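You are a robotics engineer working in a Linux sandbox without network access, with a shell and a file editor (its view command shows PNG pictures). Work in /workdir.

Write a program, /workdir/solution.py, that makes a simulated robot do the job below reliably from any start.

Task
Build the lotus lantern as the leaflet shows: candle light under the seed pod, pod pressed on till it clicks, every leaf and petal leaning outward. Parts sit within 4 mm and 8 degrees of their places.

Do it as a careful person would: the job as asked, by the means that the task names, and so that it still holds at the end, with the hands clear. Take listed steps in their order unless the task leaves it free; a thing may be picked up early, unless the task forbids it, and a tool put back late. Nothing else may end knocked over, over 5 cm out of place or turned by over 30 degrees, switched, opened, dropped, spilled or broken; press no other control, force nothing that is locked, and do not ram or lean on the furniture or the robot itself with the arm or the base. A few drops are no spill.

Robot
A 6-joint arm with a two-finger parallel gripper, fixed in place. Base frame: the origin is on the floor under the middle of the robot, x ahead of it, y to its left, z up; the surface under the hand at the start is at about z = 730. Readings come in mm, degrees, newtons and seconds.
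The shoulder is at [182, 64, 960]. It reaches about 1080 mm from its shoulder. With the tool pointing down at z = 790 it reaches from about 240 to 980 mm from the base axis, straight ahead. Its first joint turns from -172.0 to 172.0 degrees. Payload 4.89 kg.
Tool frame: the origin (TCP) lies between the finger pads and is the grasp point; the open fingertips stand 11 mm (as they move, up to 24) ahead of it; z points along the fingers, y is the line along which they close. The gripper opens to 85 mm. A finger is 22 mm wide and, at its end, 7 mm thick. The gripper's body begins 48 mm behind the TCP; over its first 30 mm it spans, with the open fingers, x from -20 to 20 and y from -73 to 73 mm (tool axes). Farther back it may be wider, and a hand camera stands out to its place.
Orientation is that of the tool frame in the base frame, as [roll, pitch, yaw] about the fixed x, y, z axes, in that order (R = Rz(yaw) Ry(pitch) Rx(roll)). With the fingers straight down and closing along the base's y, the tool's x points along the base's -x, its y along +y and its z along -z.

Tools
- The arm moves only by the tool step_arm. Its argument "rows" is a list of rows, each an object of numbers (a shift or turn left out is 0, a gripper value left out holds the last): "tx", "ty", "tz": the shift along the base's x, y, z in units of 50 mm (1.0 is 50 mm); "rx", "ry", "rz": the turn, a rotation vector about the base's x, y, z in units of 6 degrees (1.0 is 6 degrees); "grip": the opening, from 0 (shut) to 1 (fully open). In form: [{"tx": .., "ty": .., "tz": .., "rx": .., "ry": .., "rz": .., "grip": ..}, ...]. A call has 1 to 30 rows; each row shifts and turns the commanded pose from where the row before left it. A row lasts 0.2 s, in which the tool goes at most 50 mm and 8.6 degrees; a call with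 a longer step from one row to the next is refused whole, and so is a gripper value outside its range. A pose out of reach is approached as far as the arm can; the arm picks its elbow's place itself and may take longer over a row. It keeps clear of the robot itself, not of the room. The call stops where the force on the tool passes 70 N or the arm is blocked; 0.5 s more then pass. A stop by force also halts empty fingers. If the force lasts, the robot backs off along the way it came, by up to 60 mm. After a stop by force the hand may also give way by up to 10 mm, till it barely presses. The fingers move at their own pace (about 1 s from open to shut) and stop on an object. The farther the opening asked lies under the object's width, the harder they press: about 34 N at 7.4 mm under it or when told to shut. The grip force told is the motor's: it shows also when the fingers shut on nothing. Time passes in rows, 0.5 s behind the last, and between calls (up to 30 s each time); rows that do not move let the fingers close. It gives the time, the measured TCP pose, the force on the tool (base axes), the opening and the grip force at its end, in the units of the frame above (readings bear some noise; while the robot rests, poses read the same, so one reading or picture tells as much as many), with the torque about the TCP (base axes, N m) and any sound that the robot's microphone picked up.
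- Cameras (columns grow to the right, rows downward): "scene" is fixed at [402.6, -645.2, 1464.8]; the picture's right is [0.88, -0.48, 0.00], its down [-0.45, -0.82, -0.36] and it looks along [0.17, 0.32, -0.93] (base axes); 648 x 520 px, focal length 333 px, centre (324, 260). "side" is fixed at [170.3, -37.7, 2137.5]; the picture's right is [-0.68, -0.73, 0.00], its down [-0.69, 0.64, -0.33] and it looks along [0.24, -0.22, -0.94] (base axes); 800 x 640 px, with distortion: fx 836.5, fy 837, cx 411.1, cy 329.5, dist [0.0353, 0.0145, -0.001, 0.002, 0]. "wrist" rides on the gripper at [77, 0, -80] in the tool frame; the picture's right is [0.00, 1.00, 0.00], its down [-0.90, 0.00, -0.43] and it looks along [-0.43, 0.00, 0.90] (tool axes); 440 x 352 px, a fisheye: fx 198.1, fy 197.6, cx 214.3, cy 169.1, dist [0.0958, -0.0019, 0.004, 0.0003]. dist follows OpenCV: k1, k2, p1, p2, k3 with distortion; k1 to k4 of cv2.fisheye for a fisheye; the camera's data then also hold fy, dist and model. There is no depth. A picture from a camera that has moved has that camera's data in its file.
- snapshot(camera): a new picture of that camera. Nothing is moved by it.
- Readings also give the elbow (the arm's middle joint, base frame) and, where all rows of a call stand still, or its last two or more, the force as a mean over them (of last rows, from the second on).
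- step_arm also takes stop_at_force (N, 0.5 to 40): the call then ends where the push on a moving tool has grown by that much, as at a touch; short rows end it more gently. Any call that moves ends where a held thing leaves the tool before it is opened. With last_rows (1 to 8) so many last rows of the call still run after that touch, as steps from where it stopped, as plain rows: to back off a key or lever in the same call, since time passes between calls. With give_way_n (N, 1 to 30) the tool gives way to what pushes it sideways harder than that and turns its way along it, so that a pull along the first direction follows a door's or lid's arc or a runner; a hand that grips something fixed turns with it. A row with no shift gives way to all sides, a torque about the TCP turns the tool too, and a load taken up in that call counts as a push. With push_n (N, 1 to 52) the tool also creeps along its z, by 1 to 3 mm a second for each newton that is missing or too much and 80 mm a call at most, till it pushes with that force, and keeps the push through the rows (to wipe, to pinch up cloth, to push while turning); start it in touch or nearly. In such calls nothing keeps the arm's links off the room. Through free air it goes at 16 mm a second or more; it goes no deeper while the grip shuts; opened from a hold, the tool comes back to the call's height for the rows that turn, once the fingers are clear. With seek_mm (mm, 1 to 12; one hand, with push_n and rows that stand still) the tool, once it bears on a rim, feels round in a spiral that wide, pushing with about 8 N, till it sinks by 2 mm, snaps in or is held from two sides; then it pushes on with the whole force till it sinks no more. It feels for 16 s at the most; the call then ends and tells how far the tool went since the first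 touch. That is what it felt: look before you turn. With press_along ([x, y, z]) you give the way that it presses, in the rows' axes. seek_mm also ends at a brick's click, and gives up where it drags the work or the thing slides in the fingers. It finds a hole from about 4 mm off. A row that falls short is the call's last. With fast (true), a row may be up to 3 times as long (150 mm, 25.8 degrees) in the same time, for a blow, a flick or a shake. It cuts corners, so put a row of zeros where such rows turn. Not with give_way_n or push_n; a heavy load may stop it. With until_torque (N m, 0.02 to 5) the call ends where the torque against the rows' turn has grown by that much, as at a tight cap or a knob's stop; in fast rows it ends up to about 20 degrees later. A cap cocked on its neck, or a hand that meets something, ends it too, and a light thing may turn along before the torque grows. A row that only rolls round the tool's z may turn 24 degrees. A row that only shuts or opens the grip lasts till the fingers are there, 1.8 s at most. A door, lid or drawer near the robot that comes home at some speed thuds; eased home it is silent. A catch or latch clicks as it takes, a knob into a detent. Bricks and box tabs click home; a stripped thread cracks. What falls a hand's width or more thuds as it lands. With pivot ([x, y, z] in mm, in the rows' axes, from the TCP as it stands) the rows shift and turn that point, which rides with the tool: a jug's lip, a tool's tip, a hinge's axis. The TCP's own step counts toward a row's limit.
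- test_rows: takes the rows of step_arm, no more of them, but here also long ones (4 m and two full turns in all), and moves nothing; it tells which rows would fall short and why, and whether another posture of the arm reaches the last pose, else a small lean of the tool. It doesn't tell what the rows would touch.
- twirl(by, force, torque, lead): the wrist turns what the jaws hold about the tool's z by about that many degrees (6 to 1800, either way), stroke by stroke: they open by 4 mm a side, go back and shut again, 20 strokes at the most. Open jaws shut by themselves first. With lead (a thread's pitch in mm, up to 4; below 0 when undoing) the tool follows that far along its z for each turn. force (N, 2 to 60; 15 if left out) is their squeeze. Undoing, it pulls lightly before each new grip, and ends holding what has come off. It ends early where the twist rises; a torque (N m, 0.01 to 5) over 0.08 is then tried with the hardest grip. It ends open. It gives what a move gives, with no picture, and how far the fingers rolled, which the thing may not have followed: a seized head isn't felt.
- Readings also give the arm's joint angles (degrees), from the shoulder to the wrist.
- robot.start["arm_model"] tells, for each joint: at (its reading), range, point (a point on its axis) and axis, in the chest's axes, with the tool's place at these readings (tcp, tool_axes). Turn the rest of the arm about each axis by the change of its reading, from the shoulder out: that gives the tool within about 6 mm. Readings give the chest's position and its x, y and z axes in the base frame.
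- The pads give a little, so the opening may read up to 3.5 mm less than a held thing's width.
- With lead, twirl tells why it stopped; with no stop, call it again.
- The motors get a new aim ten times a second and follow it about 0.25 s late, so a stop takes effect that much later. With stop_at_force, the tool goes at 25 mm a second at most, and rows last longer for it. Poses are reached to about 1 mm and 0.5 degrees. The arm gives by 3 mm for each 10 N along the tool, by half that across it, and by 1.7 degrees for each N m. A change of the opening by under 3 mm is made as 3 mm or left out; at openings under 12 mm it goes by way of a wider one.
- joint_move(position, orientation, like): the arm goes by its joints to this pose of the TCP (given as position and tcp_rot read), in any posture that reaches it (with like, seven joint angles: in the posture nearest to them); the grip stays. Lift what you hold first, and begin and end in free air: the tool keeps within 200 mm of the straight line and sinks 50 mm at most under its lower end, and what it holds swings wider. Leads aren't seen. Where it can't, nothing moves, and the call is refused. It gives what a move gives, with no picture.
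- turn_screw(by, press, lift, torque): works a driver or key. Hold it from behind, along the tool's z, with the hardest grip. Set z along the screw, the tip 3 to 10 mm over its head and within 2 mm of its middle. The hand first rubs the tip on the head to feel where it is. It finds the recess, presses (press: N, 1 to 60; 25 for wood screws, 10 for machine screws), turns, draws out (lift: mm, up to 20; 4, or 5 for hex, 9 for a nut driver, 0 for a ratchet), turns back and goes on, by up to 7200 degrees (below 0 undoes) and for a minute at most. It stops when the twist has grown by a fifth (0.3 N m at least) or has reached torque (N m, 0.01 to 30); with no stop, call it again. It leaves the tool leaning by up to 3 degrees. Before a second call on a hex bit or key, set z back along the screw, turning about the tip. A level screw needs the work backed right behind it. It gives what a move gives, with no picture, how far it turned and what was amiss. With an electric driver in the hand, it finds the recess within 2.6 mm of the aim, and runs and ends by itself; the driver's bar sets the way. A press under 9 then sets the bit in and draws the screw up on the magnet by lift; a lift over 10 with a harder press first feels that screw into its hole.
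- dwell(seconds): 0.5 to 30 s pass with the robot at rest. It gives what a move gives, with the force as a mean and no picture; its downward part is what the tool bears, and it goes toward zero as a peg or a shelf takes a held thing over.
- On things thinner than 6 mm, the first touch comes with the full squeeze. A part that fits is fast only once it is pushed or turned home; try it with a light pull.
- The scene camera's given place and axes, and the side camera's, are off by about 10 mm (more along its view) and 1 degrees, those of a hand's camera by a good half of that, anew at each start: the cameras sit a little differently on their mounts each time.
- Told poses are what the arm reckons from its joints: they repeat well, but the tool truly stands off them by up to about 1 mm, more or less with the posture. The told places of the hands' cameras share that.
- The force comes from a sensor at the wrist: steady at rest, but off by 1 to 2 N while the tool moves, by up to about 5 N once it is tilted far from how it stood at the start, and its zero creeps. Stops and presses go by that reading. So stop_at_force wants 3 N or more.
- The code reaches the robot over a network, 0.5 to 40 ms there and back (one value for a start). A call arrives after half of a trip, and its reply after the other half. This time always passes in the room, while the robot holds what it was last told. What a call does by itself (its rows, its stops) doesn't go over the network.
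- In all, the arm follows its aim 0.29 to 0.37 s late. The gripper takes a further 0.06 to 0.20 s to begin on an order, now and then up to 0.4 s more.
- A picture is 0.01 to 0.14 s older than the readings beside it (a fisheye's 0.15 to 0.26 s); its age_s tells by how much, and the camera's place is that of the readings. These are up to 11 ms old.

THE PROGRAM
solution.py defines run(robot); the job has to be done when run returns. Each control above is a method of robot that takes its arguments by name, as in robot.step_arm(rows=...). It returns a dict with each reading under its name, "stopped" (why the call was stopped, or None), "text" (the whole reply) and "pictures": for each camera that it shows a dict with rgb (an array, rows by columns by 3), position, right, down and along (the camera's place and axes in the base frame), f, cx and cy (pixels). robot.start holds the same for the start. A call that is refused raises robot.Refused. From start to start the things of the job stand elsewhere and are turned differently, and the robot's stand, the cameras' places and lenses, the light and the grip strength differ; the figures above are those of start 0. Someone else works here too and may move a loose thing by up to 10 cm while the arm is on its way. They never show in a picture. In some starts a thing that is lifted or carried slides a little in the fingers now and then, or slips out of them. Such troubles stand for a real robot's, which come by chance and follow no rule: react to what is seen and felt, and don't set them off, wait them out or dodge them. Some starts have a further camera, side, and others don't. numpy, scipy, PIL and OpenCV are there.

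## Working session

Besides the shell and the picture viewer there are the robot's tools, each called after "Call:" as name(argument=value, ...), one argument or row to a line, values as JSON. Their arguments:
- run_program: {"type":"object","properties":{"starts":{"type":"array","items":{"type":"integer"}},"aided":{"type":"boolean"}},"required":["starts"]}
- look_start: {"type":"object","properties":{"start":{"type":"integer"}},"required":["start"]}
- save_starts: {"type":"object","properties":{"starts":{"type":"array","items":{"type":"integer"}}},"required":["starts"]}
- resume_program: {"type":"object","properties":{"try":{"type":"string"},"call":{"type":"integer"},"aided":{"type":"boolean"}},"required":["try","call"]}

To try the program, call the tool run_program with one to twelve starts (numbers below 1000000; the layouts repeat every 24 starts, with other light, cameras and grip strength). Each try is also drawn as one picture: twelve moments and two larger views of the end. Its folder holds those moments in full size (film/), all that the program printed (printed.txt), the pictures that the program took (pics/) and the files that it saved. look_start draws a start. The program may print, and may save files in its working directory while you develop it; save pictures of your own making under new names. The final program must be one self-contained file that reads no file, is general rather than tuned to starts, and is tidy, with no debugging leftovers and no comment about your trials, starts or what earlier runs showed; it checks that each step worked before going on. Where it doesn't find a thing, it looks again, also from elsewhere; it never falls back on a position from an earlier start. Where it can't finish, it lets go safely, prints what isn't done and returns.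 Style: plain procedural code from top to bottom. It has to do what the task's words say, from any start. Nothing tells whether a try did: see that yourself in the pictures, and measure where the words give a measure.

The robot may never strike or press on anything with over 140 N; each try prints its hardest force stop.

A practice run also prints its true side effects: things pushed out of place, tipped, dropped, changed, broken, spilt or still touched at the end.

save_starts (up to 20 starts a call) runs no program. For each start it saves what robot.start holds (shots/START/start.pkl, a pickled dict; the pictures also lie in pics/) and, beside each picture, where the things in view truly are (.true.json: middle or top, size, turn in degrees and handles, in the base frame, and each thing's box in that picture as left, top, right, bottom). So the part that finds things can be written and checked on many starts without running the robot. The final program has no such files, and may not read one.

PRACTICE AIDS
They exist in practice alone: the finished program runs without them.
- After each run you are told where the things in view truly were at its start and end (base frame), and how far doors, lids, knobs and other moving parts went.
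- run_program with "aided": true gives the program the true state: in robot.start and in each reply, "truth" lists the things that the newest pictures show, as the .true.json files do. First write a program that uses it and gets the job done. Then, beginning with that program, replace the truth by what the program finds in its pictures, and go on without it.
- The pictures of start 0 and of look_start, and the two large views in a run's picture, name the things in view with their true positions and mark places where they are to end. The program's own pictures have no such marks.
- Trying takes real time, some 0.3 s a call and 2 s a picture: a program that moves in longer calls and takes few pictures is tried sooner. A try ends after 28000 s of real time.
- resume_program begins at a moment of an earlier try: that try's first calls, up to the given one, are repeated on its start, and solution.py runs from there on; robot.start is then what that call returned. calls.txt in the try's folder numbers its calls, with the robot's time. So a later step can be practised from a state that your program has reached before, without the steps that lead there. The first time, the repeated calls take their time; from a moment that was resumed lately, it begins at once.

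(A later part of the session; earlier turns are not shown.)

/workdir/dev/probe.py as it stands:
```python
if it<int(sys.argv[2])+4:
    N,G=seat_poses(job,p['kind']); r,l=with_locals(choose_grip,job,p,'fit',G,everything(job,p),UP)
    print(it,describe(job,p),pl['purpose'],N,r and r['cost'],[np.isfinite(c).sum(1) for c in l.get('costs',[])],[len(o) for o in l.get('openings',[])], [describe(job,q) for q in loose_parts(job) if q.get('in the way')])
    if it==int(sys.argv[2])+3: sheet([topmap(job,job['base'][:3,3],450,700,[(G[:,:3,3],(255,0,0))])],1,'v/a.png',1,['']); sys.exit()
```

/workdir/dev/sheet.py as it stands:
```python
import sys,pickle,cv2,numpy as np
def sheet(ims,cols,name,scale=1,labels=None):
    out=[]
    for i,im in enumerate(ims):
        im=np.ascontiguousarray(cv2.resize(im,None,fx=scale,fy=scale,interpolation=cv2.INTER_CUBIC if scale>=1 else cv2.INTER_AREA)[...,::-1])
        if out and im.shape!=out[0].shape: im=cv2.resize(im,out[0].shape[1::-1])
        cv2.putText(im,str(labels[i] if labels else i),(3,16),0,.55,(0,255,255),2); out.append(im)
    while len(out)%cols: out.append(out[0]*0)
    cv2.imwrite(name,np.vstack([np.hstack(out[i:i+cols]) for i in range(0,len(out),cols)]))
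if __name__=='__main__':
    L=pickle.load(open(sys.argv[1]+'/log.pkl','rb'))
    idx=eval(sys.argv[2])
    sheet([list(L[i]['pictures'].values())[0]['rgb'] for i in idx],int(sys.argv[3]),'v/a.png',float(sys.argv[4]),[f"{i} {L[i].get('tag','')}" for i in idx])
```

```bash
cd /workdir; cat src/g_look.py; cat src/b_arm.py
```

```text
# ---------------------------------------------------------------- getting about

HAND_BALLS = np.vstack([grid([0], [-47, -24, 0, 24, 47], [8, -14], [16]),
                        grid([0], [-56, -20, 20, 56], [-40, -70], [24]), (0, 0, -115, 56), np.r_[CAMERA_BALLS[0], 34]])
AIR = 14.0  # the least room for moves through the air
LOW_FLOOR, HIGH_FLOOR = TABLE + 48, TABLE + 112  # the hand keeps above these: when it knows the bench, and when not


def air_room(job, tools):
    """How far the hand and its load stay from everything at these tool poses."""
    balls = HAND_BALLS
    if job["load"]:
        cloud = apply(job["load"][1], SHAPES[job["load"][0]]["cloud"][::25])
        balls = np.vstack([balls, np.c_[cloud, np.full(len(cloud), 4.0)]])
    centres = apply_all(tools, balls[:, :3])
    away = np.minimum(job["tall"].query(centres, distance_upper_bound=75)[0], centres[..., 2] - job["floor"])
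    return (away - balls[:, 3]).min(-1)


def raised(pose, level):
    """The pose lifted to a level, and drawn toward the middle of the arm's range where it has to be."""
    pose = shift(z=max(level - pose[2, 3], 0)) @ pose
    outward = (posture(pose)[2][-1] - AXIS) * (1, 1, 0)
    for _ in range(12):
        if posture(pose)[1] < 1:
            pose = shift(*8 * np.sign(550 - np.linalg.norm(outward)) * unit(outward)) @ pose
    return pose


def route(job, goal):
    """A low and clear way to the goal: up, across and down. A load is kept over the bench and beside the lantern."""
    start, best = job["aim"], (np.inf, None)
    for rise in range(0, 361, 30):
        ends = [raised(pose, min(start[2, 3], goal[2, 3]) + rise) for pose in (start, goal)]
        for bow in (0, 0.2, -0.2, 0.45, -0.45):
            if rise + 100 * abs(bow) >= best[0]:
                break
            tools = sweep(*ends, bow)
            cost = rise + 100 * abs(bow) + 100 * max(AIR - air_room(job, tools).min(), 0)
            cost += 300 * max(1 - arm_room(job, tools).min(), 0)
            if job["load"]:
                cost += 20 * np.sum(level_distance(tools[:, :3, 3], job["base"][:3, 3]) < 140)
                cost += 60 * np.sum(job["table"].find_simplex(tools[:, :2, 3]) < 0)
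            best = min(best, (cost, tools), key=lambda each: each[0])
    tools = best[1]
    up, down = line(start, tools[0], 40), line(tools[-1], goal, 35)
    return up * (not np.allclose(start, tools[0])) + list(tools[1:]) + down * (not np.allclose(goal, tools[-1]))


def travel(job, goal, opening=None):
    return send(job, route(job, goal), opening, rest=2)


# ---------------------------------------------------------------- looking

def look(job):
    """A wrist picture. The arm rests in free air for it, so its reading also corrects the reckoned aim."""
    aim, tool = job["aim"], job["tool"]
    job["aim"] = nudge(aim, aim[:3, 3], 0.4 * np.r_[(tool - aim)[:3, 3], turn_between(aim, tool)])
    view = make_view(job["robot"].snapshot(camera="wrist")["pictures"]["wrist"])
    view.update(tool=tool, width=job["width"])
    mount(job, view)
    return read_colours(job, view) if "wood" in job else view


def viewing_pose(job, point, direction, distance, facing):
    """A free pose from which the wrist camera sees a point from about that direction and distance."""
    spin, down, aside, farther, swerve = grid(np.arange(0, 360, 20), [2, 14, 24], [-22, 0, 22],
                                              [1, 1.15, 1.4, 1.7, 2.2], [0, 0.3, -0.3, 0.7, 1.2]).T
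    toward = unit(unit(direction) + np.outer(swerve, unit((AXIS - point) * (1, 1, 0))))
    level = turns("z", spin + (facing or heading(job["aim"][:3, 0]))) @ turn(x=180)
    sight = unit(np.c_[-np.tan(np.radians(down)), np.tan(np.radians(aside)), np.ones(len(spin))])
    sight = np.einsum("nij,nj->ni", level[:, :3, :3], sight)
    lean = np.degrees(np.arccos(np.clip(-(sight * toward).sum(1), -1, 1)))
    steps = np.c_[point + toward * distance * farther[:, None], unit(np.cross(toward, sight)) * lean[:, None]]
    tools = motions(steps) @ level @ shift(*-job["eye"][:3, 3])
    angles, room, _ = posture(tools)
    costs = 6 * np.abs(swerve) + 6 * farther + (lean / 30) ** 2 + 99 * (room < ROOM + 3)
    if facing is None:
        costs += np.abs(angles[:, 5] - posture(job["aim"])[0][5]) / 70 + np.hypot(down - 14, aside) / 60
    else:
        costs += np.minimum(spin, 360 - spin) / 25 + np.hypot(down - 14, aside) / 15
    order = np.argsort(costs)
    for chunk in np.split(order, [20, 100, 400, 1200]):
        free = (arm_room(job, tools[chunk]) > ROOM + 3) & (air_room(job, tools[chunk]) > AIR)
        if free.any():
            return tools[chunk[free.argmax()]]
    return job["aim"]


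def look_at(job, point, direction, distance, facing=None):
    travel(job, viewing_pose(job, point, direction, distance, facing), None if job["load"] else 85)
    return look(job)


def look_around(job, point, count, slant, distance):
    """Pictures of a point from several sides."""
    sides = apply(turn(z=heading((job["aim"] @ job["eye"])[:3, 3] - point)), circle(slant, 1, count))
    return [look_at(job, point, side, distance) for side in sides]


def find_base(job):
    """Finds the base and fits the wrist camera's mounting to it. Gives the far and the near pictures, or None."""
    told = job["eye"]
    first = [make_view(picture) for name, picture in job["robot"].start["pictures"].items() if name != "side"]
    for place in 2 * spot_base(first, job["tool"][:3, 3], 900, 3):
        facing, job["eye"] = heading(AXIS - place), told
        direction = apply(turn(z=facing), (0.25, 0, 1))
        far = [look_at(job, place, direction, 435, facing)]
        place = spot_base(far, place, 240, 1)[0]
        for side in (-150, 150):
            far.append(look_at(job, place + apply(turn(z=facing), (0, side, 0)), direction, 435, facing))
        near = [look_at(job, place + 45 * UP, apply(turn(z=facing), (x, y, 1)), 205, facing + spin - 15)
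                for spin, x, y in ((-120, 0, 0), (-40, 0, 0.4), (0, 0.45, 0), (40, 0, -0.4), (120, 0, 0))]
        if calibrate(job, near, first_base(job, near, place)) > 0.4:
            measure_wood(job, near)
            return [[read_colours(job, mount(job, view)) for view in views] for views in (far, near)]
    return None


def look_over_bench(job, stagger=0.0):
    """Pictures of the whole work place, from above anything that may stand there."""
    job["floor"], bench = HIGH_FLOOR, job["bench"]
    rows = (-200, (-330, -110, 110, 330)), (-30, (360, 180, -180, -360)), (130, (-330, -110, 110, 330))
    places = [apply(bench, (x - stagger, y - stagger, 0)) for x, ys in rows for y in ys]
    views = [look_at(job, place, UP - 0.25 * bench[:3, 0], 300, heading(-bench[:3, 0])) for place in places]
    job["floor"] = LOW_FLOOR
    return views


def get_bearings(job):
    """Finds the base, the leaflets, the racks and the parts. Tells whether the base and its leaflet are there."""
    found = find_base(job)
    if not found:
        return False
    far, near = found
    if find_bench(job, far) < 0.4 and find_bench(job, look_around(job, job["base"][:3, 3], 3, 0.1, 470)) < 0.3:
        return False
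    note_tall_things(job)
    views = near + look_over_bench(job)
    calibrate(job, [view for view in far + views if unit((view["pose"] - job["base"])[:3, 3])[2] > 0.68])
    for view in far + views:
        mount(job, view)
    find_fixtures(job, far + views)
    find_table(job, far + views)
    update_parts(job, views, apply(job["bench"], (-30, -40, 0)), (370, 500))
    return True


def second_look(job, views, part, **options):
    """The part as fitted to new pictures, with its merit there and the share of it that nothing hides."""
    shape = SHAPES[part["kind"]]
    others = tree_near(everything(job, part), part["centre"], 130)
    pose, quality = refine(job, views, part["kind"], part["pose"], others, **options)
    shown = np.mean([unhidden(view, apply(part["pose"], shape["hulls"][0][::5]), others) for view in views])
    colours = likeness(views, shape, pose[None])[0] - oddness(shape, pose[None], job["base"])[0]
    merit = quality + max(colours, quality - 0.4)  # plain edges make up for colours that shade has dulled
    return thing(part["kind"], pose, quality=quality, merit=merit, shown=shown)


def free_seats(job, kind):
    taken = [part.get("seat") for part in job["parts"] if part["kind"] == kind]
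    return [number for number in range(COUNTS[kind]) if number not in taken]


def sits_right(job, part, number):
    """Whether a part is within the allowed distance and angle of a place in the lantern."""
    off = inverse(job["base"] @ seat(part["kind"], number)) @ part["pose"]
    outward = part["kind"] not in RINGS or off[0, 0] > 0.9
    return outward and np.linalg.norm(apply(off, 12 * UP) - 12 * UP) < 3.8 and off[2, 2] > np.cos(np.radians(7.8))


def track_rack(job, views, rack):
    """A rack as it stands in new pictures; it is loose, and may have been moved."""
    kind, level = rack["kind"], np.diag([.5, .5, 99, 99, 99, 1])
    views, others = best_views(views, rack["centre"], 6), tree_near(job["parts"], rack["centre"], 200)
    pose, quality = refine(job, views, kind, rack["pose"], others, prior=level)
    if quality < 0.45:
        poses = level_poses(rack["pose"], np.arange(-42, 43, 6), np.arange(-42, 43, 6), np.arange(-15, 16, 3))
        poses, _ = search(views, SHAPES[kind], poses, (2, 2, 0, 0, 0, 1), 3)
        pose, quality = refine(job, views, kind, poses[0], others, prior=level)
    return thing(kind, pose) if quality >= 0.45 else rack


def update_parts(job, views, middle, half):
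    """Brings the racks and the list of parts up to date for a rectangle about a place on the bench."""
    job["fixtures"][4:] = [track_rack(job, views, rack) if rack["tree"].query(middle)[0] < 0.7 * half[1] else rack
                           for rack in job["fixtures"][4:]]
    sure, doubted = [], []
    for part in job["parts"]:
        offset = np.abs((part["centre"] - middle) @ job["bench"][:3, :2])
        if "seat" in part or (offset > np.subtract(half, 45)).any():
            sure.append(part)
            continue
        near, aside = best_views(views, part["centre"], 6), offset.max() > 20
        seen = second_look(job, near, part)
        if seen["merit"] > SURE - 0.1:
            (sure if seen["merit"] > (SURE if aside else SURE + 0.25) else doubted).append(seen)
        elif seen["shown"] < 0.5 or (aside and likeness(near, SHAPES[part["kind"]], part["pose"][None])[0] > 0.1):
            doubted.append(part)
    parts = find_parts(job, views, sure, middle, half, SURE)
    for part in doubted:
        same = [other["centre"] for other in parts if other["kind"] == part["kind"]]
        if len(same) < COUNTS[part["kind"]] and all(np.linalg.norm(part["centre"] - centre) > 25 for centre in same):
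            parts.append(part)
    job["parts"] = find_parts(job, views, parts, middle, half, LIKELY)
    for part in loose_parts(job):
        for number in free_seats(job, part["kind"]):
            if part["kind"] != "pod" and sits_right(job, part, number):
                part["seat"] = number
    set_base(job, job["base"])


def inspect(job, point):
    update_parts(job, look_around(job, point, 3, 0.42, 180), point, (160, 160))
    job["focus"], job["fresh"] = point, True


def survey(job, stagger):
    update_parts(job, look_over_bench(job, stagger), apply(job["bench"], (-40, -60, 0)), (460, 620))
    if len(job["parts"]) < sum(COUNTS.values()):
        middle = job["base"][:3, 3] + 50 * UP
        update_parts(job, look_around(job, middle, 5, 0.7, 230), middle, (200, 200))


def set_base(job, base):
    """Notes the base's pose; the parts that sit in it go with it."""
    seated = [(part["kind"], part["seat"]) for part in job["parts"] if "seat" in part]
    job["base"] = base if base[:3, 0] @ job["base"][:3, 0] > 0 else base @ turn(z=180)
    job["parts"] = loose_parts(job) + lantern(job, seated)
    note_tall_things(job)


def track_base(job, views):
    """Fits the base's place and turn to the socket rims that still show. Tells whether it is seen there."""
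    base, held, moved = job["base"], np.diag([1, 1, 999, 999, 999, 2.0]), np.zeros(6)
    load = [thing(job["load"][0], job["tool"] @ job["load"][1])] if job["load"] else []
    others = tree_near(job["parts"] + load, base[:3, 3] + 80 * UP, 190)
    shown = np.concatenate([unhidden(view, apply(base, SOCKET_EDGES[0]), others) for view in views])
    for reach in (3.0, 2.0, 1.5, 1.5):
        found = [rim_edges(view, base, reach) for view in views]
        points, rates, misses, weights = (np.concatenate(each) for each in zip(*found))
        step = solve(motion_rows(points, rates, base[:3, 3]), misses, weights * shown, 0.3 * reach, held, -held @ moved)
        base, moved = nudge(base, base[:3, 3], step), moved + step
    quality = np.sum(weights * shown * (np.abs(misses) < 0.7)) / max(shown.sum(), 22)
    if quality > 0.3:
        set_base(job, base)
    return quality > 0.3


def find_base_again(job):
    views, base = look_around(job, job["base"][:3, 3] + 45 * UP, 3, 0.25, 240), job["base"]
    if track_base(job, views):
        return True
    for view in views:
        set_base(job, guess_base(view, base[:3, 3], 105))
        if track_base(job, views):
            return True
        set_base(job, base)
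    return False


def see_load(job, view, margin=0.0):
    """Fits the held part's pose to a picture, if that beats the known pose by the margin. Gives the quality.

    A white petal's rim is too vague to tell its distance from the camera, so that is left as it is.
    """
    (kind, held), tool = job["load"], view["tool"]
    shape, known = SHAPES[kind], tool @ held
    others, pivot = tree_near(job["parts"], known[:3, 3], 130), apply(held, shape["grip"])
    blind = np.r_[unit(pivot - job["eye"][:3, 3]), 0, 0, 0] * (kind == "white")
    prior = np.vstack([np.diag([1.2, 2, 1.2] + ([0.6, 0.3, 0.6] if kind in RINGS else [5, 2, 5])), 10 * blind])
    prior = prior @ np.kron(np.eye(2), tool[:3, :3].T)
    kept = refine(job, [view], kind, known, others, (1.5,), 8 * prior)[1]
    fits = [refine(job, [view], kind, known, others, prior=prior)]
    if kind in RINGS and fits[0][1] < 0.9:
        steps = grid(np.arange(-9, 10, 3), [0], np.arange(-4, 9, 4), [-12, 0, 12], np.arange(-40, 41, 8), [-12, 0, 12])
        steps -= np.outer(steps @ blind, blind)
        poses = tool @ about(pivot, motions(steps)) @ held
        scores = likeness([view], shape, poses) - 0.002 * np.linalg.norm(steps * (3, 3, 5, 1, 1, 1), axis=1)
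        starts = set(np.argsort(-scores)[:5])
        starts.update((scores + (steps[:, 4] == pitch)).argmax() for pitch in (-16, -8, 0, 8, 16))
        for start in starts:
            fits.append(refine(job, [view], kind, poses[start], others, (5.0, 4.0, 3.0, 2.0, 1.5, 1.5), 0.6 * prior))
    pose, quality = max(fits, key=lambda fit: fit[1] - 0.2 * np.tanh(gap(fit[0], known, shape["hulls"][-1]) / 8))
    if quality > 0.4 and (not margin or quality > kept + margin):
        job["load"] = kind, inverse(tool) @ pose
    return max(quality, kept)


# ---------------------------------------------------------------- arm

AXIS = np.array([60.0, 0.0, 960.0])  # where the axes of the first two joints meet
UPPER_ARM, FOREARM, SIDESTEP, WRIST, HAND = 425.0, 392.2, 134.0, 100.0, 242.0
JOINT_LOW = np.array([-165.0, -60.0, 6.0, -60.0, 20.0, -177.0])
JOINT_HIGH = np.array([165.0, 105.0, 150.0, 195.0, 160.0, 177.0])
# For angles of the first joint, the least angle of the second that keeps the elbow clear of the robot's body.
BODY = (-125, -105, -103, 10, 35, 50, 72, 100, 140), (60, 35, -60, -60, -21, -17, -17, -7, 30)


def posture(tools):
    """For tool poses: the joint angles, their least room to the limits, and the bends of the arm."""
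    along, centre = tools[..., :3, 2], tools[..., :3, 3] - HAND * tools[..., :3, 2] - AXIS
    spread = np.hypot(centre[..., 0], centre[..., 1])
    q1 = np.arctan2(centre[..., 1], centre[..., 0]) - np.arcsin(SIDESTEP / np.maximum(spread, SIDESTEP))
    out = np.stack([np.cos(q1), np.sin(q1), 0 * q1], -1)
    side = np.cross(UP, out)
    link = unit(np.cross(along, side))
    wrist = centre - WRIST * link
    far, high = (wrist * out).sum(-1), wrist[..., 2]
    q3 = np.arccos(np.clip((far ** 2 + high ** 2 - UPPER_ARM ** 2 - FOREARM ** 2) / (2 * UPPER_ARM * FOREARM), -1, 1))
    q2 = np.arctan2(far, high) - np.arctan2(FOREARM * np.sin(q3), UPPER_ARM + FOREARM * np.cos(q3))
    q4 = q2 + q3 + np.arctan2(link[..., 2], (link * out).sum(-1))
    q5 = np.arccos(np.clip((along * side).sum(-1), -1, 1))
    q6 = np.arctan2((link * tools[..., :3, 1]).sum(-1), -(link * tools[..., :3, 0]).sum(-1))
    angles = np.degrees(np.stack([q1, q2, q3, q4, q5, q6], -1))
    room = np.minimum.reduce([np.minimum(angles - JOINT_LOW, JOINT_HIGH - angles).min(-1), (spread - 230) / 5,
                              angles[..., 1] - np.interp(angles[..., 0], *BODY), 118 + np.degrees(0.3 * q4 - q3)])
    room = room - np.maximum(np.hypot(far, high) - UPPER_ARM - FOREARM, 0)
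    elbow = UPPER_ARM * (out * np.sin(q2)[..., None] + UP * np.cos(q2)[..., None])
    return angles, room, np.stack([elbow, wrist - SIDESTEP * side, wrist, centre], -2) + AXIS


def take_reading(job, reply):
    tool = shift(*reply["position"])
    tool[:3, :3] = Rotation.from_euler("xyz", reply["tcp_rot"], degrees=True).as_matrix()
    job.update(tool=tool, width=reply["gripper_width"], text=reply.get("text", ""),
               force=np.array(reply.get("mean force", reply["contact_force"]), float))


def send(job, poses, opening=None, rest=0, **options):
    """Moves through the poses, a row each. Tells whether all rows were carried out."""
    poses = list(poses)
    poses += [poses[-1] if poses else job["aim"]] * rest
    for first in range(0, len(poses), 30):
        aims, rows = [job["aim"]] + poses[first:first + 30], []
        for last, pose in zip(aims, aims[1:]):
            step = np.r_[(pose - last)[:3, 3] / 50, turn_between(last, pose) / 6]
            rows.append(dict(zip(("tx", "ty", "tz", "rx", "ry", "rz"), np.round(step, 6).tolist())))
        if opening is not None:
            job["opening"] = float(np.clip(opening, 0, 85))
            rows[0]["grip"] = job["opening"] / 85
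        try:
            reply = job["robot"].step_arm(rows=rows, **options)
        except job["robot"].Refused:
            return False
        job["aim"] = aims[-1]
        take_reading(job, reply)
        if job["load"] and "left the tool" in (reply["stopped"] or ""):
            print(f"A part ({job['load'][0]}) slipped out of the fingers.")
        if reply["stopped"] or "out of reach" in reply["text"] or gap(job["aim"], job["tool"], circle(50, 0, 3)) > 25:
            job["aim"] = job["tool"]
            return False
    return True


def line(start, goal, step=30.0, swing=7.5):
    """Poses along the straight way to the goal."""
    way, twist = goal[:3, 3] - start[:3, 3], turn_between(start, goal)
    count = int(max(1, np.ceil(np.linalg.norm(way) / step), np.ceil(np.linalg.norm(twist) / swing)))
    return [shift(*way * k / count) @ about(start[:3, 3], turn(*twist * k / count)) @ start
            for k in range(1, count + 1)]


def sweep(start, goal, bow):
    """Poses along a way that bows to one side; the hand spins the way round that the wrist's last joint allows."""
    ends = []
    for pose in (start, goal):
        axis = np.cross(-UP, pose[:3, 2])
        lean = unit(axis) * np.degrees(np.arctan2(np.linalg.norm(axis), -pose[2, 2]))
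        facing = heading((turn(*-lean) @ pose)[:3, 0])
        angles = posture(pose)[0]
        facing += 360 * np.round((angles[0] + 180 - angles[5] - facing) / 360)
        ends.append(np.r_[pose[:3, 3], lean, facing])
    change = ends[1] - ends[0]
    count = int(max(1, np.ceil(np.linalg.norm(change[:3]) * np.hypot(1, np.pi * bow) / 46),
                    np.ceil(np.linalg.norm(change[3:]) / 8.2)))
    while True:
        values = np.linspace(*ends, count + 1)
        values[:, :3] += np.outer(bow * np.sin(np.linspace(0, np.pi, count + 1)), np.cross(UP, change[:3]))
        poses = [shift(*v[:3]) @ turn(*v[3:6]) @ turn(z=v[6]) @ turn(x=180) for v in values]
        if max(np.linalg.norm(turn_between(a, b)) for a, b in zip(poses, poses[1:])) < 8.5:
            return np.array(poses)
        count += 1


def move(job, goal, step=30.0, **options):
    return send(job, line(job["aim"], goal, step), **options)


def set_grip(job, opening):
    return send(job, [], opening=opening, rest=1)
```

```bash
cd /workdir; cat dev/hooks.py; cat dev/make.sh; cat dev/ends.py; cat dev/t20.py; ls runs | tail -25
```

```text
# ======== DEV HOOKS
import os, pickle, time, sys, traceback
np.set_printoptions(precision=1, suppress=True, linewidth=200); cv2.setNumThreads(1)
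OUT = open('out.txt', 'w'); D = {'call': 0, 'time': 0, 'depth': 0, 'job': None}; REC = open('rec.pkl', 'wb')
def say(*a): print('%4d %4.0f' % (D['call'], D['time']), ' ' * D['depth'], *a, file=OUT, flush=True)
def rec(tag, **k):
    job = D['job']
    pickle.dump(dict(k, tag=tag, call=D['call'], parts=[(p['kind'], p['pose'], p.get('seat')) for p in job['parts']], fixtures=[(p['kind'], p['pose']) for p in job['fixtures']],
                     **{n: job.get(n) for n in ('base', 'eye', 'bench', 'load', 'tool', 'aim', 'width', 'wood', 'balance', 'tried', 'pushes', 'misses', 'opening', 'floor', 'focus', 'fresh')}), REC); REC.flush()
class Spy:
    def __init__(s, r): s.r = r; s.start = r.start; s.Refused = r.Refused
    def __getattr__(s, n):
        def f(**k):
            if D['time'] > D.get('limit', 5200): raise TimeoutError
            D['call'] += 1; r = getattr(s.r, n)(**k); D['time'] = r.get('time_s', D['time'])
            h = [l for l in r['text'].split('\n') if 'heard' in l or 'out of reach' in l]
            if r.get('stopped') or h: say('!!', (r.get('stopped') or '')[:110], [x[:100] for x in h], r.get('contact_force'), r.get('gripper_width'))
            if n == 'snapshot' and r.get('truth'): D['truth'] = r['truth']
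            return r
        return f
def desc(p):
    job = D['job']; c = apply(inverse(job['bench']), p['centre'])
    return '%s(%d,%d,z%d r%d t%d)' % (p['kind'], *c, np.hypot(*(p['centre'] - AXIS)[:2]), np.degrees(np.arccos(np.clip(p['pose'][2, 2], -1, 1))))
def pdesc(pl):
    if 'held' not in pl: return 'push' + 'D' * int(pl['on top']) + ' %s n%d lean%d' % ((pl['path'][-1] @ D['job']['bench'][:3, :2]).round(), len(pl['path']), np.degrees(np.arccos(-pl['tool'][2, 2])))
    g = inverse(pl['held']); return '%s c%.1f w%.0f o%.0f lean%d t%d%s' % (pl['purpose'], pl['cost'], pl['width'], pl['opening'], np.degrees(np.arccos(-pl['tool'][2, 2])), np.degrees(np.arctan2(g[0, 2], -g[2, 2])), 'T' * int(g[0, 0] > 0))
def hook(name, before=None, after=None, indent=0):
    f = globals()[name]
    def g(*a, **k):
        loc = {}
        def tr(frame, ev, arg):
            if frame.f_code is not f.__code__: return None
            loc['frame'] = frame; sys.settrace(None)
        m = before(*a, **k) if before else None
        D['depth'] += indent; sys.settrace(tr)
        r = f(*a, **k)
        D['depth'] -= indent
        if after: after(r, dict(loc.pop('frame').f_locals), m)
        return r
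    globals()[name] = g
def setjob(job, reply): D['job'] = job
hook('take_reading', setjob)
def a_look(r, l, m): r['call'] = D['call']; rec('look')
hook('look', None, a_look)
hook('calibrate', None, lambda r, l, m: say('calibrate %.2f' % r, D['job']['base'][:3, 3]))
hook('find_table', None, lambda r, l, m: rec('table', bare=D['job']['bare'].data))
def a_upd(r, l, m):
    P = D['job']['parts']; far = lambda A, B: [p for p in A if not any(q['kind'] == p['kind'] and gap(q['pose'], p['pose'], [(0, 0, 0), SHAPES[p['kind']]['centre']]) < 7 and ('seat' in p) == ('seat' in q) for q in B)]
    new, gone = far(P, m), far(m, P)
    if new or gone: say('parts', len(P), 'new', ['%s %.2f' % (desc(p), p.get('merit', 9)) for p in new if len(new) < 9 or p.get('merit', 9) < 1.1], 'gone', [desc(p) for p in gone], 'doubted', len(l['doubted']))
    rec('update', views=[v['call'] for v in l['views']], middle=l['middle'], half=l['half'])
hook('update_parts', lambda job, *a, **k: list(job['parts']), a_upd)
def b_task(job, part, plan): say('TASK', desc(part), pdesc(plan), 'm%.2f' % part.get('merit', 0), 'cpu%d' % time.process_time()); rec('task', part=(part['kind'], part['pose']), plan=plan)
hook('do_task', b_task, None, 1)
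hook('approach', None, lambda r, l, m: say('approach', r is not None, 'q%.2f s%.1f' % (l['seen']['quality'], l['seen']['shown']) if 'seen' in l else '', l['seen']['centre'] - l['part']['centre'] if 'seen' in l else ''))
hook('take', lambda *a: D.update(w=None), lambda r, l, m: say('take', r, 'w', D.get('w')))
hook('held_back', None, lambda r, l, m: D.update(hb='%s@%.1f' % (r, l['step'])))
hook('push', None, lambda r, l, m: say('pushed at %.1f load %.1f went %.0f of %.0f' % (l['height'], l['load'], np.linalg.norm(l.get('stop', 0)), np.linalg.norm(l['path'][-1]))))
hook('drag', None, lambda r, l, m: say('dragged at %.1f left %d of %d' % (l['height'], len(l['stops']), len(l['path'])), l.get('force')))
hook('set_grip', None, lambda r, l, m: D.update(w=D['job']['width']) if not D.get('w') else None)
def a_see(r, l, m):
    d = inverse(m) @ D['job']['load'][1]; rec('load', prior=m)
    say(' load q%.2f/k%.2f' % (l['quality'], l['kept']), d[:3, 3], turn_between(np.eye(4), d))
hook('see_load', lambda job, v, m=0: job['load'][1], a_see)
hook('track_base', None, lambda r, l, m: say(' base q%.2f n%d' % (l['quality'], l['shown'].sum()), l['moved'][[0, 1, 5]]))
def b_press(job, kind, home): D['press'] = (home, [])
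def a_press(r, l, m): say('press', r, ' '.join('%.1f:%.0f' % (z, f[2] - l['zero'][2]) for z, f in D.pop('press')[1][1:]), 'aside', l['aside'], D.pop('hb', ''))
hook('press_home', b_press, a_press)
hook('send', None, lambda r, l, m: D['press'][1].append((D['job']['tool'][2, 3] - D['press'][0][2, 3], D['job']['force'])) if 'press' in D else None)
hook('route', None, lambda r, l, m: say('ROUTE cost %.0f air %.0f arm %.0f' % (l['best'][0], air_room(D['job'], l['tools']).min(), arm_room(D['job'], l['tools']).min())) if l['best'][0] > 500 else None)
hook('fit_load', None, lambda r, l, m: say('FIT', r, l['kind'], l['number'], l['opening'] and round(float(l['opening']), 1)))
hook('bring_over', None, lambda r, l, m: say('BRING', r is not None, l['attempt']) if l['attempt'] or r is None else None)
hook('choose_rest', None, lambda r, l, m: say('PUT', l['choice'] and (float(l['extras'][l['choice'][0]]), round(float(l['choice'][1]), 1)), desc(thing(l['part']['kind'], r[0]))))
hook('tap_around', None, lambda r, l, m: say('TAP', r, l['count'], (l['spot'] - l['start'])[:3, 3] @ l['start'][:3, :3]))
hook('open_lantern', None, lambda r, l, m: say('OPEN', r and desc(r[0])))
hook('search_lantern', lambda job, p: say('SEARCH LANTERN'))
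def a_second(r, l, m):
    p = l['part']
    if 'seat' in p:
        off = inverse(D['job']['base'] @ seat(p['kind'], p['seat'])) @ r['pose']; ok = r['shown'] < .35 or (r['quality'] > .3 and sits_right(D['job'], r, p['seat']))
        D.setdefault('sits', []).append('%s%d q%.2f s%.1f d%.1f a%.0f%s' % (p['kind'][:2], p['seat'], r['quality'], r['shown'], np.linalg.norm(apply(off, 12 * UP) - 12 * UP), np.degrees(np.arccos(min(1, off[2, 2]))), '' if ok else ' BAD'))
hook('second_look', None, a_second)
hook('check_lantern', None, lambda r, l, m: (say('CHECK', r, ' | '.join(D.pop('sits', []))), rec('check', views=[v['call'] for v in l['views']])))
hook('survey', lambda job, s: (say('SURVEY', [desc(p) for p in loose_parts(job)]), rec('survey')))
def a_rack(r, l, m):
    g = gap(r['pose'], l['rack']['pose'], [(140, 0, 0), (-140, 0, 0)])
    if g > 3 or l['quality'] < .45: say('rack', l['kind'], 'moved %.1f q%.2f' % (g, l['quality']))
hook('track_rack', None, a_rack)
hook('find_base_again', None, lambda r, l, m: say('BASE AGAIN', r))
_run = run
def run(robot):
    try: _run(Spy(robot))
    except Exception: say(traceback.format_exc()); print('CRASH')
    import resource; say('END cpu%d mem%d' % (time.process_time(), resource.getrusage(0).ru_maxrss / 1024))
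#!/bin/bash
cd /workdir; cat src/*.py > solution.py; [ "$1" = final ] || cat dev/hooks.py "$@" >> solution.py; python3 -m py_compile solution.py && wc -l solution.py
from lab import *
ims=[]
for d in sorted(glob.glob(f'/workdir/runs/{sys.argv[1]}_start*')):
    run=os.path.basename(d); job=state(run,10**6); C=[r['call'] for r in records(run) if r['tag']=='look'][-5:]
    V=[getview(job,c) for c in C]; mid=job['base'][:3,3]+70*UP
    v=max(V,key=lambda v:sample(v['clear'],project(v,mid+circle(125,0,24))).mean()+.3*unit(v['pose'][:3,3]-mid)[2])
    im=cv2.resize(cv2.getRectSubPix(v['rgb'],(230,230),tuple(map(float,project(v,mid)))),(320,320),interpolation=cv2.INTER_CUBIC); cv2.putText(im,run[-3:],(5,20),0,.7,(255,255,0),2); ims.append(im)
while len(ims)%5: ims.append(0*ims[0])
cv2.imwrite('/tmp/o.png',np.vstack([np.hstack(ims[i:i+5]) for i in range(0,len(ims),5)])[...,::-1])
from lab import *
# dry run of the task order: every plan is taken to work
def settle(job,k,pose):
    c=apply(pose,SHAPES[k]['centre']); g=about(c,turn(z=heading(c-pose[:3,3])))@resting_poses(k,[np.r_[c[:2],TABLE]],SHAPES[k]['rest'])[0]
    return g if tree_near(everything(job),c,150).query(apply(g,SHAPES[k]['cloud']))[0].min()>4 else pose
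for n in eval(sys.argv[1]):
    job=world(n); s=[]; t=time.time(); job['load']=None
    for it in range(70):
        steps=[k for k in COUNTS if free_seats(job,k)]
        if not steps: break
        task=next_task(job,steps[0])
        if not task: s.append('STUCK '+str([describe(job,p) for p in loose_parts(job) if p['kind']==steps[0]])); break
        p,pl=task
        if len(sys.argv)>2 and it>=int(sys.argv[2]): exec(open('dev/probe.py').read())
        job['parts']=[q for q in job['parts'] if q is not p]; note_tall_things(job); k=p['kind']
        job['pushes']=(job['pushes']+1)*(pl['purpose']=='push')
        if pl['purpose']=='push': job['parts'].append(thing(k,settle(job,k,pl['end']))); job['tried']+=[pl['tool'],p['pose']]; s.append(k[:2]+('DRAG%d' if pl['on top'] else 'PUSH%d')%len(pl['path']))
        else:
            job['load']=(k,pl['held']); job['tool']=pl['tool']; job['width']=pl['width']
            if pl['purpose']=='fit':
                N,G,C=seat_poses(job,k); c=choose_goal(job,G,C); job['parts']+=lantern(job,[(k,N[c[0]])]); s.append(('.' if pl['cost']<6 else '.%.0f'%pl['cost'])+'*'*int(k in RINGS and C[c[0]]<.9 and G[c[0],:3,0]@(AXIS-job['base'][:3,3])>0))
            else:
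                for G,e in handy_poses(job,p):
                    c=choose_goal(job,G,e)
                    if c: break
                g=G[c[0]]
                if k in RINGS and g[2,:3]@SHAPES[k]['rest'][2,:3]<.98: g=resting_poses(k,[np.r_[apply(g,SHAPES[k]['centre'])[:2],TABLE]],SHAPES[k]['rest'])[c[0]%12]
                job['parts'].append(thing(k,g)); job['tried'].append(pl['tool']); s.append(k[:2]+'%.0f'%pl['cost'])
            job['load']=None
        job['focus']=job['parts'][-1]['centre'] if pl['purpose']!='fit' else p['centre']; note_tall_things(job)
    print(n,'t%d'%(time.time()-t),' '.join(s),flush=True)
019_start322
019_start323
019_start332
020_start20
020_start3
021_start339
021_start340
021_start345
021_start346
021_start348
021_start352
021_start354
021_start355
021_start356
021_start357
022_start336
022_start337
022_start338
022_start342
022_start343
022_start349
022_start350
022_start351
022_start358
022_start359
```

```bash
cd /workdir/dev; python3 ends.py 022; diff -r ../src ../src_022 && echo same
```

```text
same
```

View /tmp/o.png

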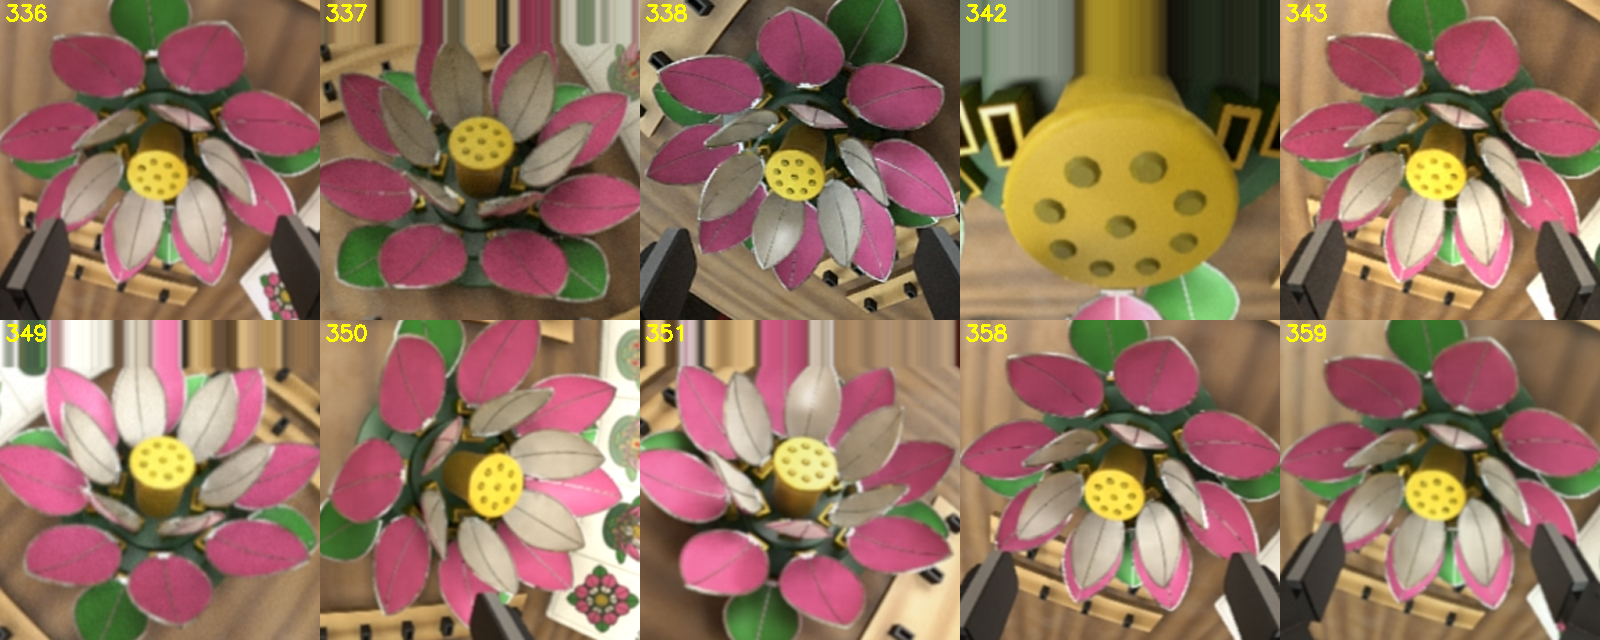

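```bash
cd /workdir; grep -h "press False" runs/02[12]_*/out.txt | cut -c1-200 | head -90; grep -h "press True" runs/02[12]_*/out.txt | wc -l
```

```text
 470  693   press False 14.6:0 13.6:0 13.0:2 12.7:4 12.6:4 aside [0. 0.] 
 842 1240   press False 14.5:-0 13.7:0 13.3:2 13.2:6 13.2:4 aside [0. 0.] 
1131 1595   press False 14.4:-0 14.2:2 14.1:5 14.2:4 aside [0. 0.] 
1139 1604   press False 14.3:0 14.1:2 14.0:5 14.1:3 aside [0. 0.] 
1382 2154   press False 14.8:0 13.6:-0 12.4:1 11.6:3 11.5:3 aside [0. 0.] 
 453  614   press False 14.7:-0 13.8:-0 12.7:1 11.6:2 11.4:4 11.4:2 aside [0.2 0. ] 
 460  621   press False 15.0:1 14.6:3 13.9:0 aside [0. 0.] 
 468  630   press False 15.0:-0 14.0:2 13.4:4 13.4:3 aside [0. 0.] 
 477  639   press False 15.0:-0 13.8:0 12.8:2 12.4:4 12.4:3 aside [0. 0.] 
 487  650   press False 14.6:0 13.5:0 12.3:0 12.2:2 11.5:4 11.4:4 aside [0. 0.] 
 627  830   press False 14.9:-0 13.0:-1 11.7:-0 10.5:-0 8.9:-0 6.8:-0 3.8:-0 2.8:-0 1.6:-0 -0.1:-1 -1.2:-1 -2.1:-0 -3.3:-0 -5.4:-0 -6.5:-1 -7.4:-0 aside [0. 0.] 
 647  854   press False 14.6:0 12.6:1 11.8:0 10.6:0 9.4:1 6.4:0 3.7:1 2.6:1 1.6:1 -0.4:1 -1.2:1 -2.5:1 -3.3:0 -5.4:0 -6.5:0 -7.5:0 aside [0. 0.] 
 666  877   press False 14.3:-0 13.2:0 12.4:1 10.2:1 9.0:1 6.9:1 4.1:0 2.0:0 -0.3:1 -1.4:1 -2.4:1 -3.3:0 -5.5:0 -6.5:0 -7.3:0 aside [0. 0.] 
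 685  901   press False 14.0:0 13.1:-0 12.1:-0 10.1:-0 9.0:0 6.9:-0 4.0:-1 2.8:-0 0.9:-0 -0.1:-0 -1.0:-0 -2.8:-0 -3.9:0 -4.8:0 -7.0:0 aside [0. 0.] 
 704  924   press False 14.6:-0 13.3:-0 12.3:0 10.3:0 9.3:1 7.3:0 4.3:0 2.4:0 -0.1:1 -1.0:0 -1.8:1 -4.0:1 -4.9:1 -5.9:0 -7.9:0 aside [0. 0.] 
1269 1718   press False 14.7:0 13.8:0 11.8:0 10.8:-0 9.6:0 9.3:7 9.3:10 9.2:13 9.3:6 aside [0. 0.] 
1282 1733   press False 14.4:-0 13.4:-0 12.4:-0 11.3:-0 9.4:1 9.3:6 9.2:11 9.0:13 9.1:6 aside [0. 0.] 
 379  584   press False 15.0:1 14.2:2 13.5:5 13.6:2 aside [0. 0.] 
 830 1239   press False 17.9:2 17.8:4 17.7:4 aside [0. 0.] 
 836 1245   press False 17.5:4 17.4:2 aside [0. 0.] 
 493  693   press False 15.6:-0 13.4:0 13.0:1 11.9:2 11.7:4 10.3:0 aside [-0.3 -0.1] 
 500  700   press False 15.3:1 15.1:4 15.1:3 aside [0. 0.] 
 508  708   press False 15.0:1 15.0:2 14.2:4 14.2:3 aside [0. 0.] 
 517  718   press False 15.5:0 13.9:1 13.8:3 13.3:5 13.3:3 aside [0. 0.] 
 526  727   press False 14.8:0 13.9:0 13.1:2 12.6:5 12.6:4 aside [0. 0.] 
1136 1572   press False 15.0:-0 14.0:-0 12.1:0 12.0:2 12.0:5 12.0:5 aside [0. 0.] 
2414 3570   press False 15.1:0 12.7:0 12.3:2 12.3:5 12.3:3 aside [0. 0.] 
2423 3580   press False 14.6:0 13.6:0 12.7:1 12.6:5 12.6:3 aside [0. 0.] 
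1150 1716   press False 15.0:0 13.7:1 12.6:2 12.1:4 11.7:4 aside [0.2 0. ] 
1159 1726   press False 14.6:-0 13.7:1 12.6:2 11.9:4 11.8:4 aside [0. 0.] 
1166 1734   press False 14.8:1 14.7:5 14.8:3 aside [0. 0.] 
1173 1742   press False 14.8:0 14.5:4 14.5:3 aside [0. 0.] 
1182 1752   press False 14.7:-0 13.8:1 12.9:3 12.7:5 12.7:3 aside [0. 0.] 
 965 1377   press False 14.4:0 13.5:0 12.5:1 12.4:4 12.4:3 aside [0. 0.] 
1013 1443   press False 14.6:0 13.8:0 12.7:2 12.6:6 12.6:4 aside [0. 0.] 
 601  867   press False 19.3:2 19.0:4 19.0:4 aside [0. 0.] 
 607  873   press False 18.3:4 18.2:2 aside [0. 0.] 
 652  936   press False 14.6:0 13.8:0 12.5:2 11.4:3 11.3:3 aside [ 0.  -0.2] 
1120 1606   press False 14.3:-0 13.0:0 12.2:1 11.4:4 10.5:-0 aside [0. 0.] 
 157  269   press False 11.4:-3 11.3:-1 11.3:1 11.3:3 11.2:6 11.2:9 11.2:7 11.0:7 11.0:7 11.0:6 11.0:7 11.1:6 11.3:7 11.3:7 11.1:6 11.3:7 11.0:6 11.0:6 11.3:7 11.2:5 11.4:6 11.0:6 10.9:5 11.1:8 11.1:5
 899 1377   press False 14.6:-0 13.6:-0 12.6:0 11.5:1 11.4:5 11.4:3 aside [0. 0.] 
1113 1709   press False 14.7:1 13.6:2 13.2:2 12.8:5 12.7:3 aside [0. 0.] 
421
```

```bash
cd /workdir; grep -n "SEARCH LANTERN" runs/0*/out.txt; grep -n -B12 -A3 "SEARCH LANTERN" runs/022_start342/out.txt | cut -c1-220 | head -60; grep -n -A22 "^def find_table" src/e_find.py
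```

```text
runs/018_start300/out.txt:364:1538 2307  SEARCH LANTERN
runs/018_start304/out.txt:330:1387 2103  SEARCH LANTERN
runs/018_start311/out.txt:416:1784 2703  SEARCH LANTERN
runs/019_start322/out.txt:300:1275 1866  SEARCH LANTERN
runs/019_start322/out.txt:642:2531 3720  SEARCH LANTERN
runs/019_start322/out.txt:726:2874 4242  SEARCH LANTERN
runs/022_start342/out.txt:275:1164 1615  SEARCH LANTERN
runs/022_start342/out.txt:652:2546 3749  SEARCH LANTERN
263-1049 1451   take True w 40.7
264-1050 1453   !! stopped in row 6: the held thing left the tool; the commanded pose is now the measured one ['heard: thud, thud, thud'] [2.3, -3.3, -1.1] 26.9
265-1050 1453   BRING False 0
266-1050 1453   FIT False white None None
267-1051 1455   !!  ['heard: thud'] [0.8, -1.8, -0.2] 85.1
268-1066 1469    base q0.67 n199 [-0.1  0.  -0.2]
269-1066 1469   CHECK True ca0 q0.00 s0.0 d0.0 a0 | po0 q0.72 s0.5 d0.2 a0 | gr3 q0.67 s0.3 d1.0 a3 | gr0 q0.68 s0.3 d0.9 a3 | gr1 q0.86 s0.4 d0.9 a3 | gr2 q0.55 s0.2 d1.0 a3 | pi4 q0.81 s0.7 d0.8 a3 | pi7 q0.85 s0.7 d1.
270-1066 1469  SURVEY []
271-1090 1503  parts 20 new ['white(-420,-115,z50 r443 t39) 0.88'] gone [] doubted 0
272-1096 1518  parts 19 new [] gone ['white(-420,-115,z50 r443 t39)'] doubted 0
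273-1096 1518  SURVEY []
274-1130 1567  SURVEY []
275:1164 1615  SEARCH LANTERN
276-1164 1615  OPEN white(-43,-24,z94 r651 t2)
277-1164 1615  TASK white(-43,-24,z94 r651 t2) carry c2.7 w41 o47 lean6 t-3 m0.00 cpu129
278-1167 1633   approach True q0.81 s1.0 [ 0.9 -0.3 -0. ]
--
640-2417 3573    load q0.62/k0.32 [ 0. -0.  0.] [0. 0. 0.]
641-2417 3573    base q0.81 n43 [0.1 0.4 0.1]
642-2423 3580   press False 14.6:0 13.6:0 12.7:1 12.6:5 12.6:3 aside [0. 0.] 
643-2426 3583    load q0.60/k0.32 [ 0. -0.  0.] [0. 0. 0.]
644-2426 3583    base q0.86 n44 [ 0.2 -0.3  0.1]
645-2446 3607   press True 14.8:0 13.7:0 12.5:0 10.8:0 9.6:0 6.4:0 4.4:0 1.4:0 0.4:0 -0.5:0 -1.7:0 -3.2:0 -3.3:3 -3.4:5 -3.4:5 -3.3:3 -3.7:3 -3.6:1 -3.7:5 aside [0. 0.] True@2.4
646-2448 3612   FIT True white 1 44.2
647-2448 3612  SURVEY []
648-2472 3638  parts 20 new ['white(-421,-113,z51 r442 t50) 0.89'] gone [] doubted 0
649-2478 3653  parts 19 new [] gone ['white(-421,-113,z51 r442 t50)'] doubted 0
650-2478 3653  SURVEY []
651-2512 3702  SURVEY []
652:2546 3749  SEARCH LANTERN
653-2546 3749  OPEN white(-44,19,z94 r630 t2)
654-2546 3749  TASK white(-44,19,z94 r630 t2) carry c3.5 w41 o51 lean0 t3 m0.00 cpu411
655-2549 3767   approach True q0.66 s1.0 [ 0.1 -0.3 -0. ]
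140:def find_table(job, views):
141-    """The bare places on the bench this side of the other kit, and the stretch of the bench that they span."""
142-    cells, theirs = grid(np.arange(-560, 480, 8), np.arange(-680, 681, 8), [0]), job["fixtures"][2]["centre"]
143-    cells = apply(job["bench"], cells[cells[:, 1] / apply(inverse(job["bench"]), theirs)[1] < 1.05]).astype(np.float32)
144-    job["bare"] = cKDTree(cells[chart(views, cells, ["wood"])[0] > 0.2])
145-    job["table"] = Delaunay(cv2.convexHull(job["bare"].data[:, :2].astype(np.float32))[:, 0])
146-
147-
148-def silhouette(view, corners, pitch):
149-    """Points along the outline of a convex body in a picture, with the ways along it and out of it."""
150-    ends = corners[cv2.convexHull(project(view, corners).astype(np.float32), returnPoints=False)[:, 0]]
151-    ways = np.roll(ends, -1, 0) - ends
152-    lengths = np.linalg.norm(ways, axis=1)
153-    marks = np.arange(pitch / 2, lengths.sum(), pitch)
154-    side = np.searchsorted(np.cumsum(lengths), marks)
155-    points = ends[side] + unit(ways[side]) * (marks - (np.cumsum(lengths) - lengths)[side])[:, None]
156-    outward = unit(np.cross(ways[side], points - view["pose"][:3, 3]))
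157-    return points, unit(ways[side]), outward * np.sign(((points - corners.mean(0)) * outward).sum(1))[:, None]
158-
159-
160-def beside(view, points, corners, margin):
161-    """Which of the points show outside a convex body's outline, by some pixels."""
162-    outline = cv2.convexHull(project(view, corners).astype(np.float32))
```

```bash
cd /workdir/dev; cat lab.py | head -70; cat t83.py
```

```text
import sys,pickle,glob,time,os; sys.path.insert(0,'/workdir/dev')
os.environ['OPENBLAS_NUM_THREADS']='1'
from sheet import sheet
for f in sorted(glob.glob('/workdir/src/*.py')): exec(compile(open(f).read(),f,'exec'))
np.set_printoptions(precision=2,suppress=True,linewidth=170); cv2.setNumThreads(1)
def survey(n):
    d=glob.glob(f'/workdir/runs/00[78]_start{n}')[0]; L=pickle.load(open(d+'/log.pkl','rb')); s=pickle.load(open(d+'/start.pkl','rb'))
    job={}; s.setdefault('text',''); take_reading(job,s); job['eye']=inverse(job['tool'])@make_view(s['pictures']['wrist'])['pose']; V=[]
    for l in L[:-1]:
        take_reading(job,l['state']); v=make_view(l['pictures']['wrist']); v.update(tool=job['tool'],width=job['width'],tag=l['tag']); V.append(v)
    T={}
    for l in [s]+L:
        for t in l.get('truth') or []: T[(t['name'],)+tuple(t['centre'])]=t
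    job['truth']=list(T.values()); job['start']=s
    return job,V
def overlay(v,sets,scale=3,crop=None,at=None):
    im=cv2.resize(v['rgb'],None,fx=scale,fy=scale,interpolation=cv2.INTER_CUBIC)
    for X,col in sets:
        u=(project(v,X)+.5)*scale-.5
        for a in u:
            if abs(a).max()<1e4: cv2.circle(im,(int(round(a[0])),int(round(a[1]))),1,col,-1)
    if crop:
        c=u.mean(0) if at is None else project(v,np.array(at,float))*scale; im=cv2.getRectSubPix(im,crop,(float(int(c[0])),float(int(c[1]))))
    return im
def calibrated(n):
    job,V=survey(n); job['eye'],job['base']=pickle.load(open('/workdir/dev/cal.pkl','rb'))[n]
    for v in V: mount(job,v)
    return job,V
def true_parts(job):
    out=[]
    for t in job['truth']:
        k=t['name'].split()[0]; c=SHAPES[k]['cloud']; mid=(c.min(0)+c.max(0))/2
        out.append({'kind':k,'pose':shift(*t['centre'])@turn(z=t['yaw'])@turn(y=t['tilt'])@shift(*-mid),'t':t,'mid':mid})
    return out
def surveyed(n):
    job,V=calibrated(n); measure_wood(job,V[3:8]); [read_colours(job,v) for v in V]
    job['bench'],F=pickle.load(open('/workdir/dev/fix.pkl','rb'))[n]; job['fixtures']=[thing(*f) for f in F]; find_table(job,V)
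    return job,V
def compare(job,parts):
    out=[]
    for t in true_parts(job):
        c=np.array(t['t']['centre']); P=[p for p in parts if p['kind']==t['kind']]
        if not P: out.append((t,None,np.full(5,99))); continue
        p=min(P,key=lambda p:np.linalg.norm(apply(p['pose'],t['mid'])-c)); R=p['pose']
        out.append((t,p,np.r_[apply(R,t['mid'])-c,((heading(R[:3,0])-t['t']['yaw']+180)%360-180)*abs(R[2,2]),np.degrees(np.arccos(R[2,2]))-t['t']['tilt']]))
    return out
def wire(v,k,pose): return np.vstack([silhouette(v,apply(pose,SHAPES[k]['hulls'][-1]),3.5)[0]]+([apply(pose,SHAPES[k][z][0]) for z in('rim','rib')] if k in RINGS else []))
def add_wall(job):
    F=job['fixtures']
    if len(F)==6: F.insert(3,thing('wall',F[2]['pose']@shift(y=-np.sign(apply(inverse(job['bench']),F[2]['centre'])[1])*STAND_TO_WALL)))
def world(n):
    f=f'/workdir/dev/world{n}.pkl'
    if not os.path.exists(f):
        job,V=surveyed(n); job.pop('start'); pickle.dump(job,open(f,'wb'))
    job=pickle.load(open(f,'rb')); job['fixtures']=[thing(t['kind'],t['pose']) for t in job['fixtures']]
    job['parts']=[thing(k,pose if k in RINGS else shift(*apply(pose,SHAPES[k]['centre'])[:2],730),merit=s) for k,pose,s,q in pickle.load(open(f'/workdir/dev/parts{n}.pkl','rb'))[0]]
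    job['tried']=[]; job['pushes']=job['misses']=0; job['focus']=job['tool'][:3,3]; add_wall(job); note_tall_things(job); return job
def describe(job,p):
    c=apply(inverse(job['bench']),p['centre']); return '%s(%d,%d,z%d r%d roll%d)'%(p['kind'],*c,np.hypot(*(p['centre']-AXIS)[:2]),np.degrees(np.arcsin(p['pose'][2,1])))
import json
def records(run):
    f=open(f'/workdir/runs/{run}/rec.pkl','rb'); R=[]
    try:
        while 1: R.append(pickle.load(f))
    except EOFError: return R
import functools; records=functools.cache(records)
def picture(run,call):
    F=sorted(glob.glob(f'/workdir/runs/{run}/pics/*_wrist.png'),key=lambda f:int(os.path.basename(f).split('_')[0])); C=[r['call'] for r in records(run) if r['tag']=='look']
    return cv2.imread(F[C.index(call)-len(C)])[...,::-1].copy()
def state(run,call,tag=None):
from lab import *
import re
for d in sorted(glob.glob('/workdir/runs/0[12][129]_start*')):
    run=os.path.basename(d)
    if run[:3] not in ('019','021','022'): continue
    L=open(d+'/out.txt').read().split('\n')
    for i,l in enumerate(L):
        if 'left the tool' not in l: continue
        call=int(l.split()[0]); row=int(re.search(r'row (\d+)',l).group(1))
        if not ('take True' in L[i-1] and int(L[i-1].split()[0])>=call-2): continue
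        job=state(run,call-1,'load'); k=job['load'][0]; N,G,C=seat_poses(job,k); c=choose_goal(job,G,C)
        if not c: continue
        P=np.array([job['aim']]+route(job,shift(z=HOVER)@G[c[0]]@inverse(job['load'][1]))); X=apply(inverse(job['bench']),apply_all(P@job['load'][1],SHAPES[k]['centre'][None])[:,0])
        row=min(row+30*(call-1-job['call']),len(X)-1); nxt=[x for x in L[i:i+8] if ' parts ' in x]
        T=apply(inverse(job['bench']),job['bare'].data)
        print(run,call,k,'row',row,'of',len(X)-1,'at',X[max(row-2,0)].round(),'v',((X[max(row-1,1)]-X[max(row-2,0)])*5).round(),'edge x %d'%T[:,0].min(),'->',re.search(r"new \[(.*?)\]",nxt[0]).group(1)[:40] if nxt else None)
```

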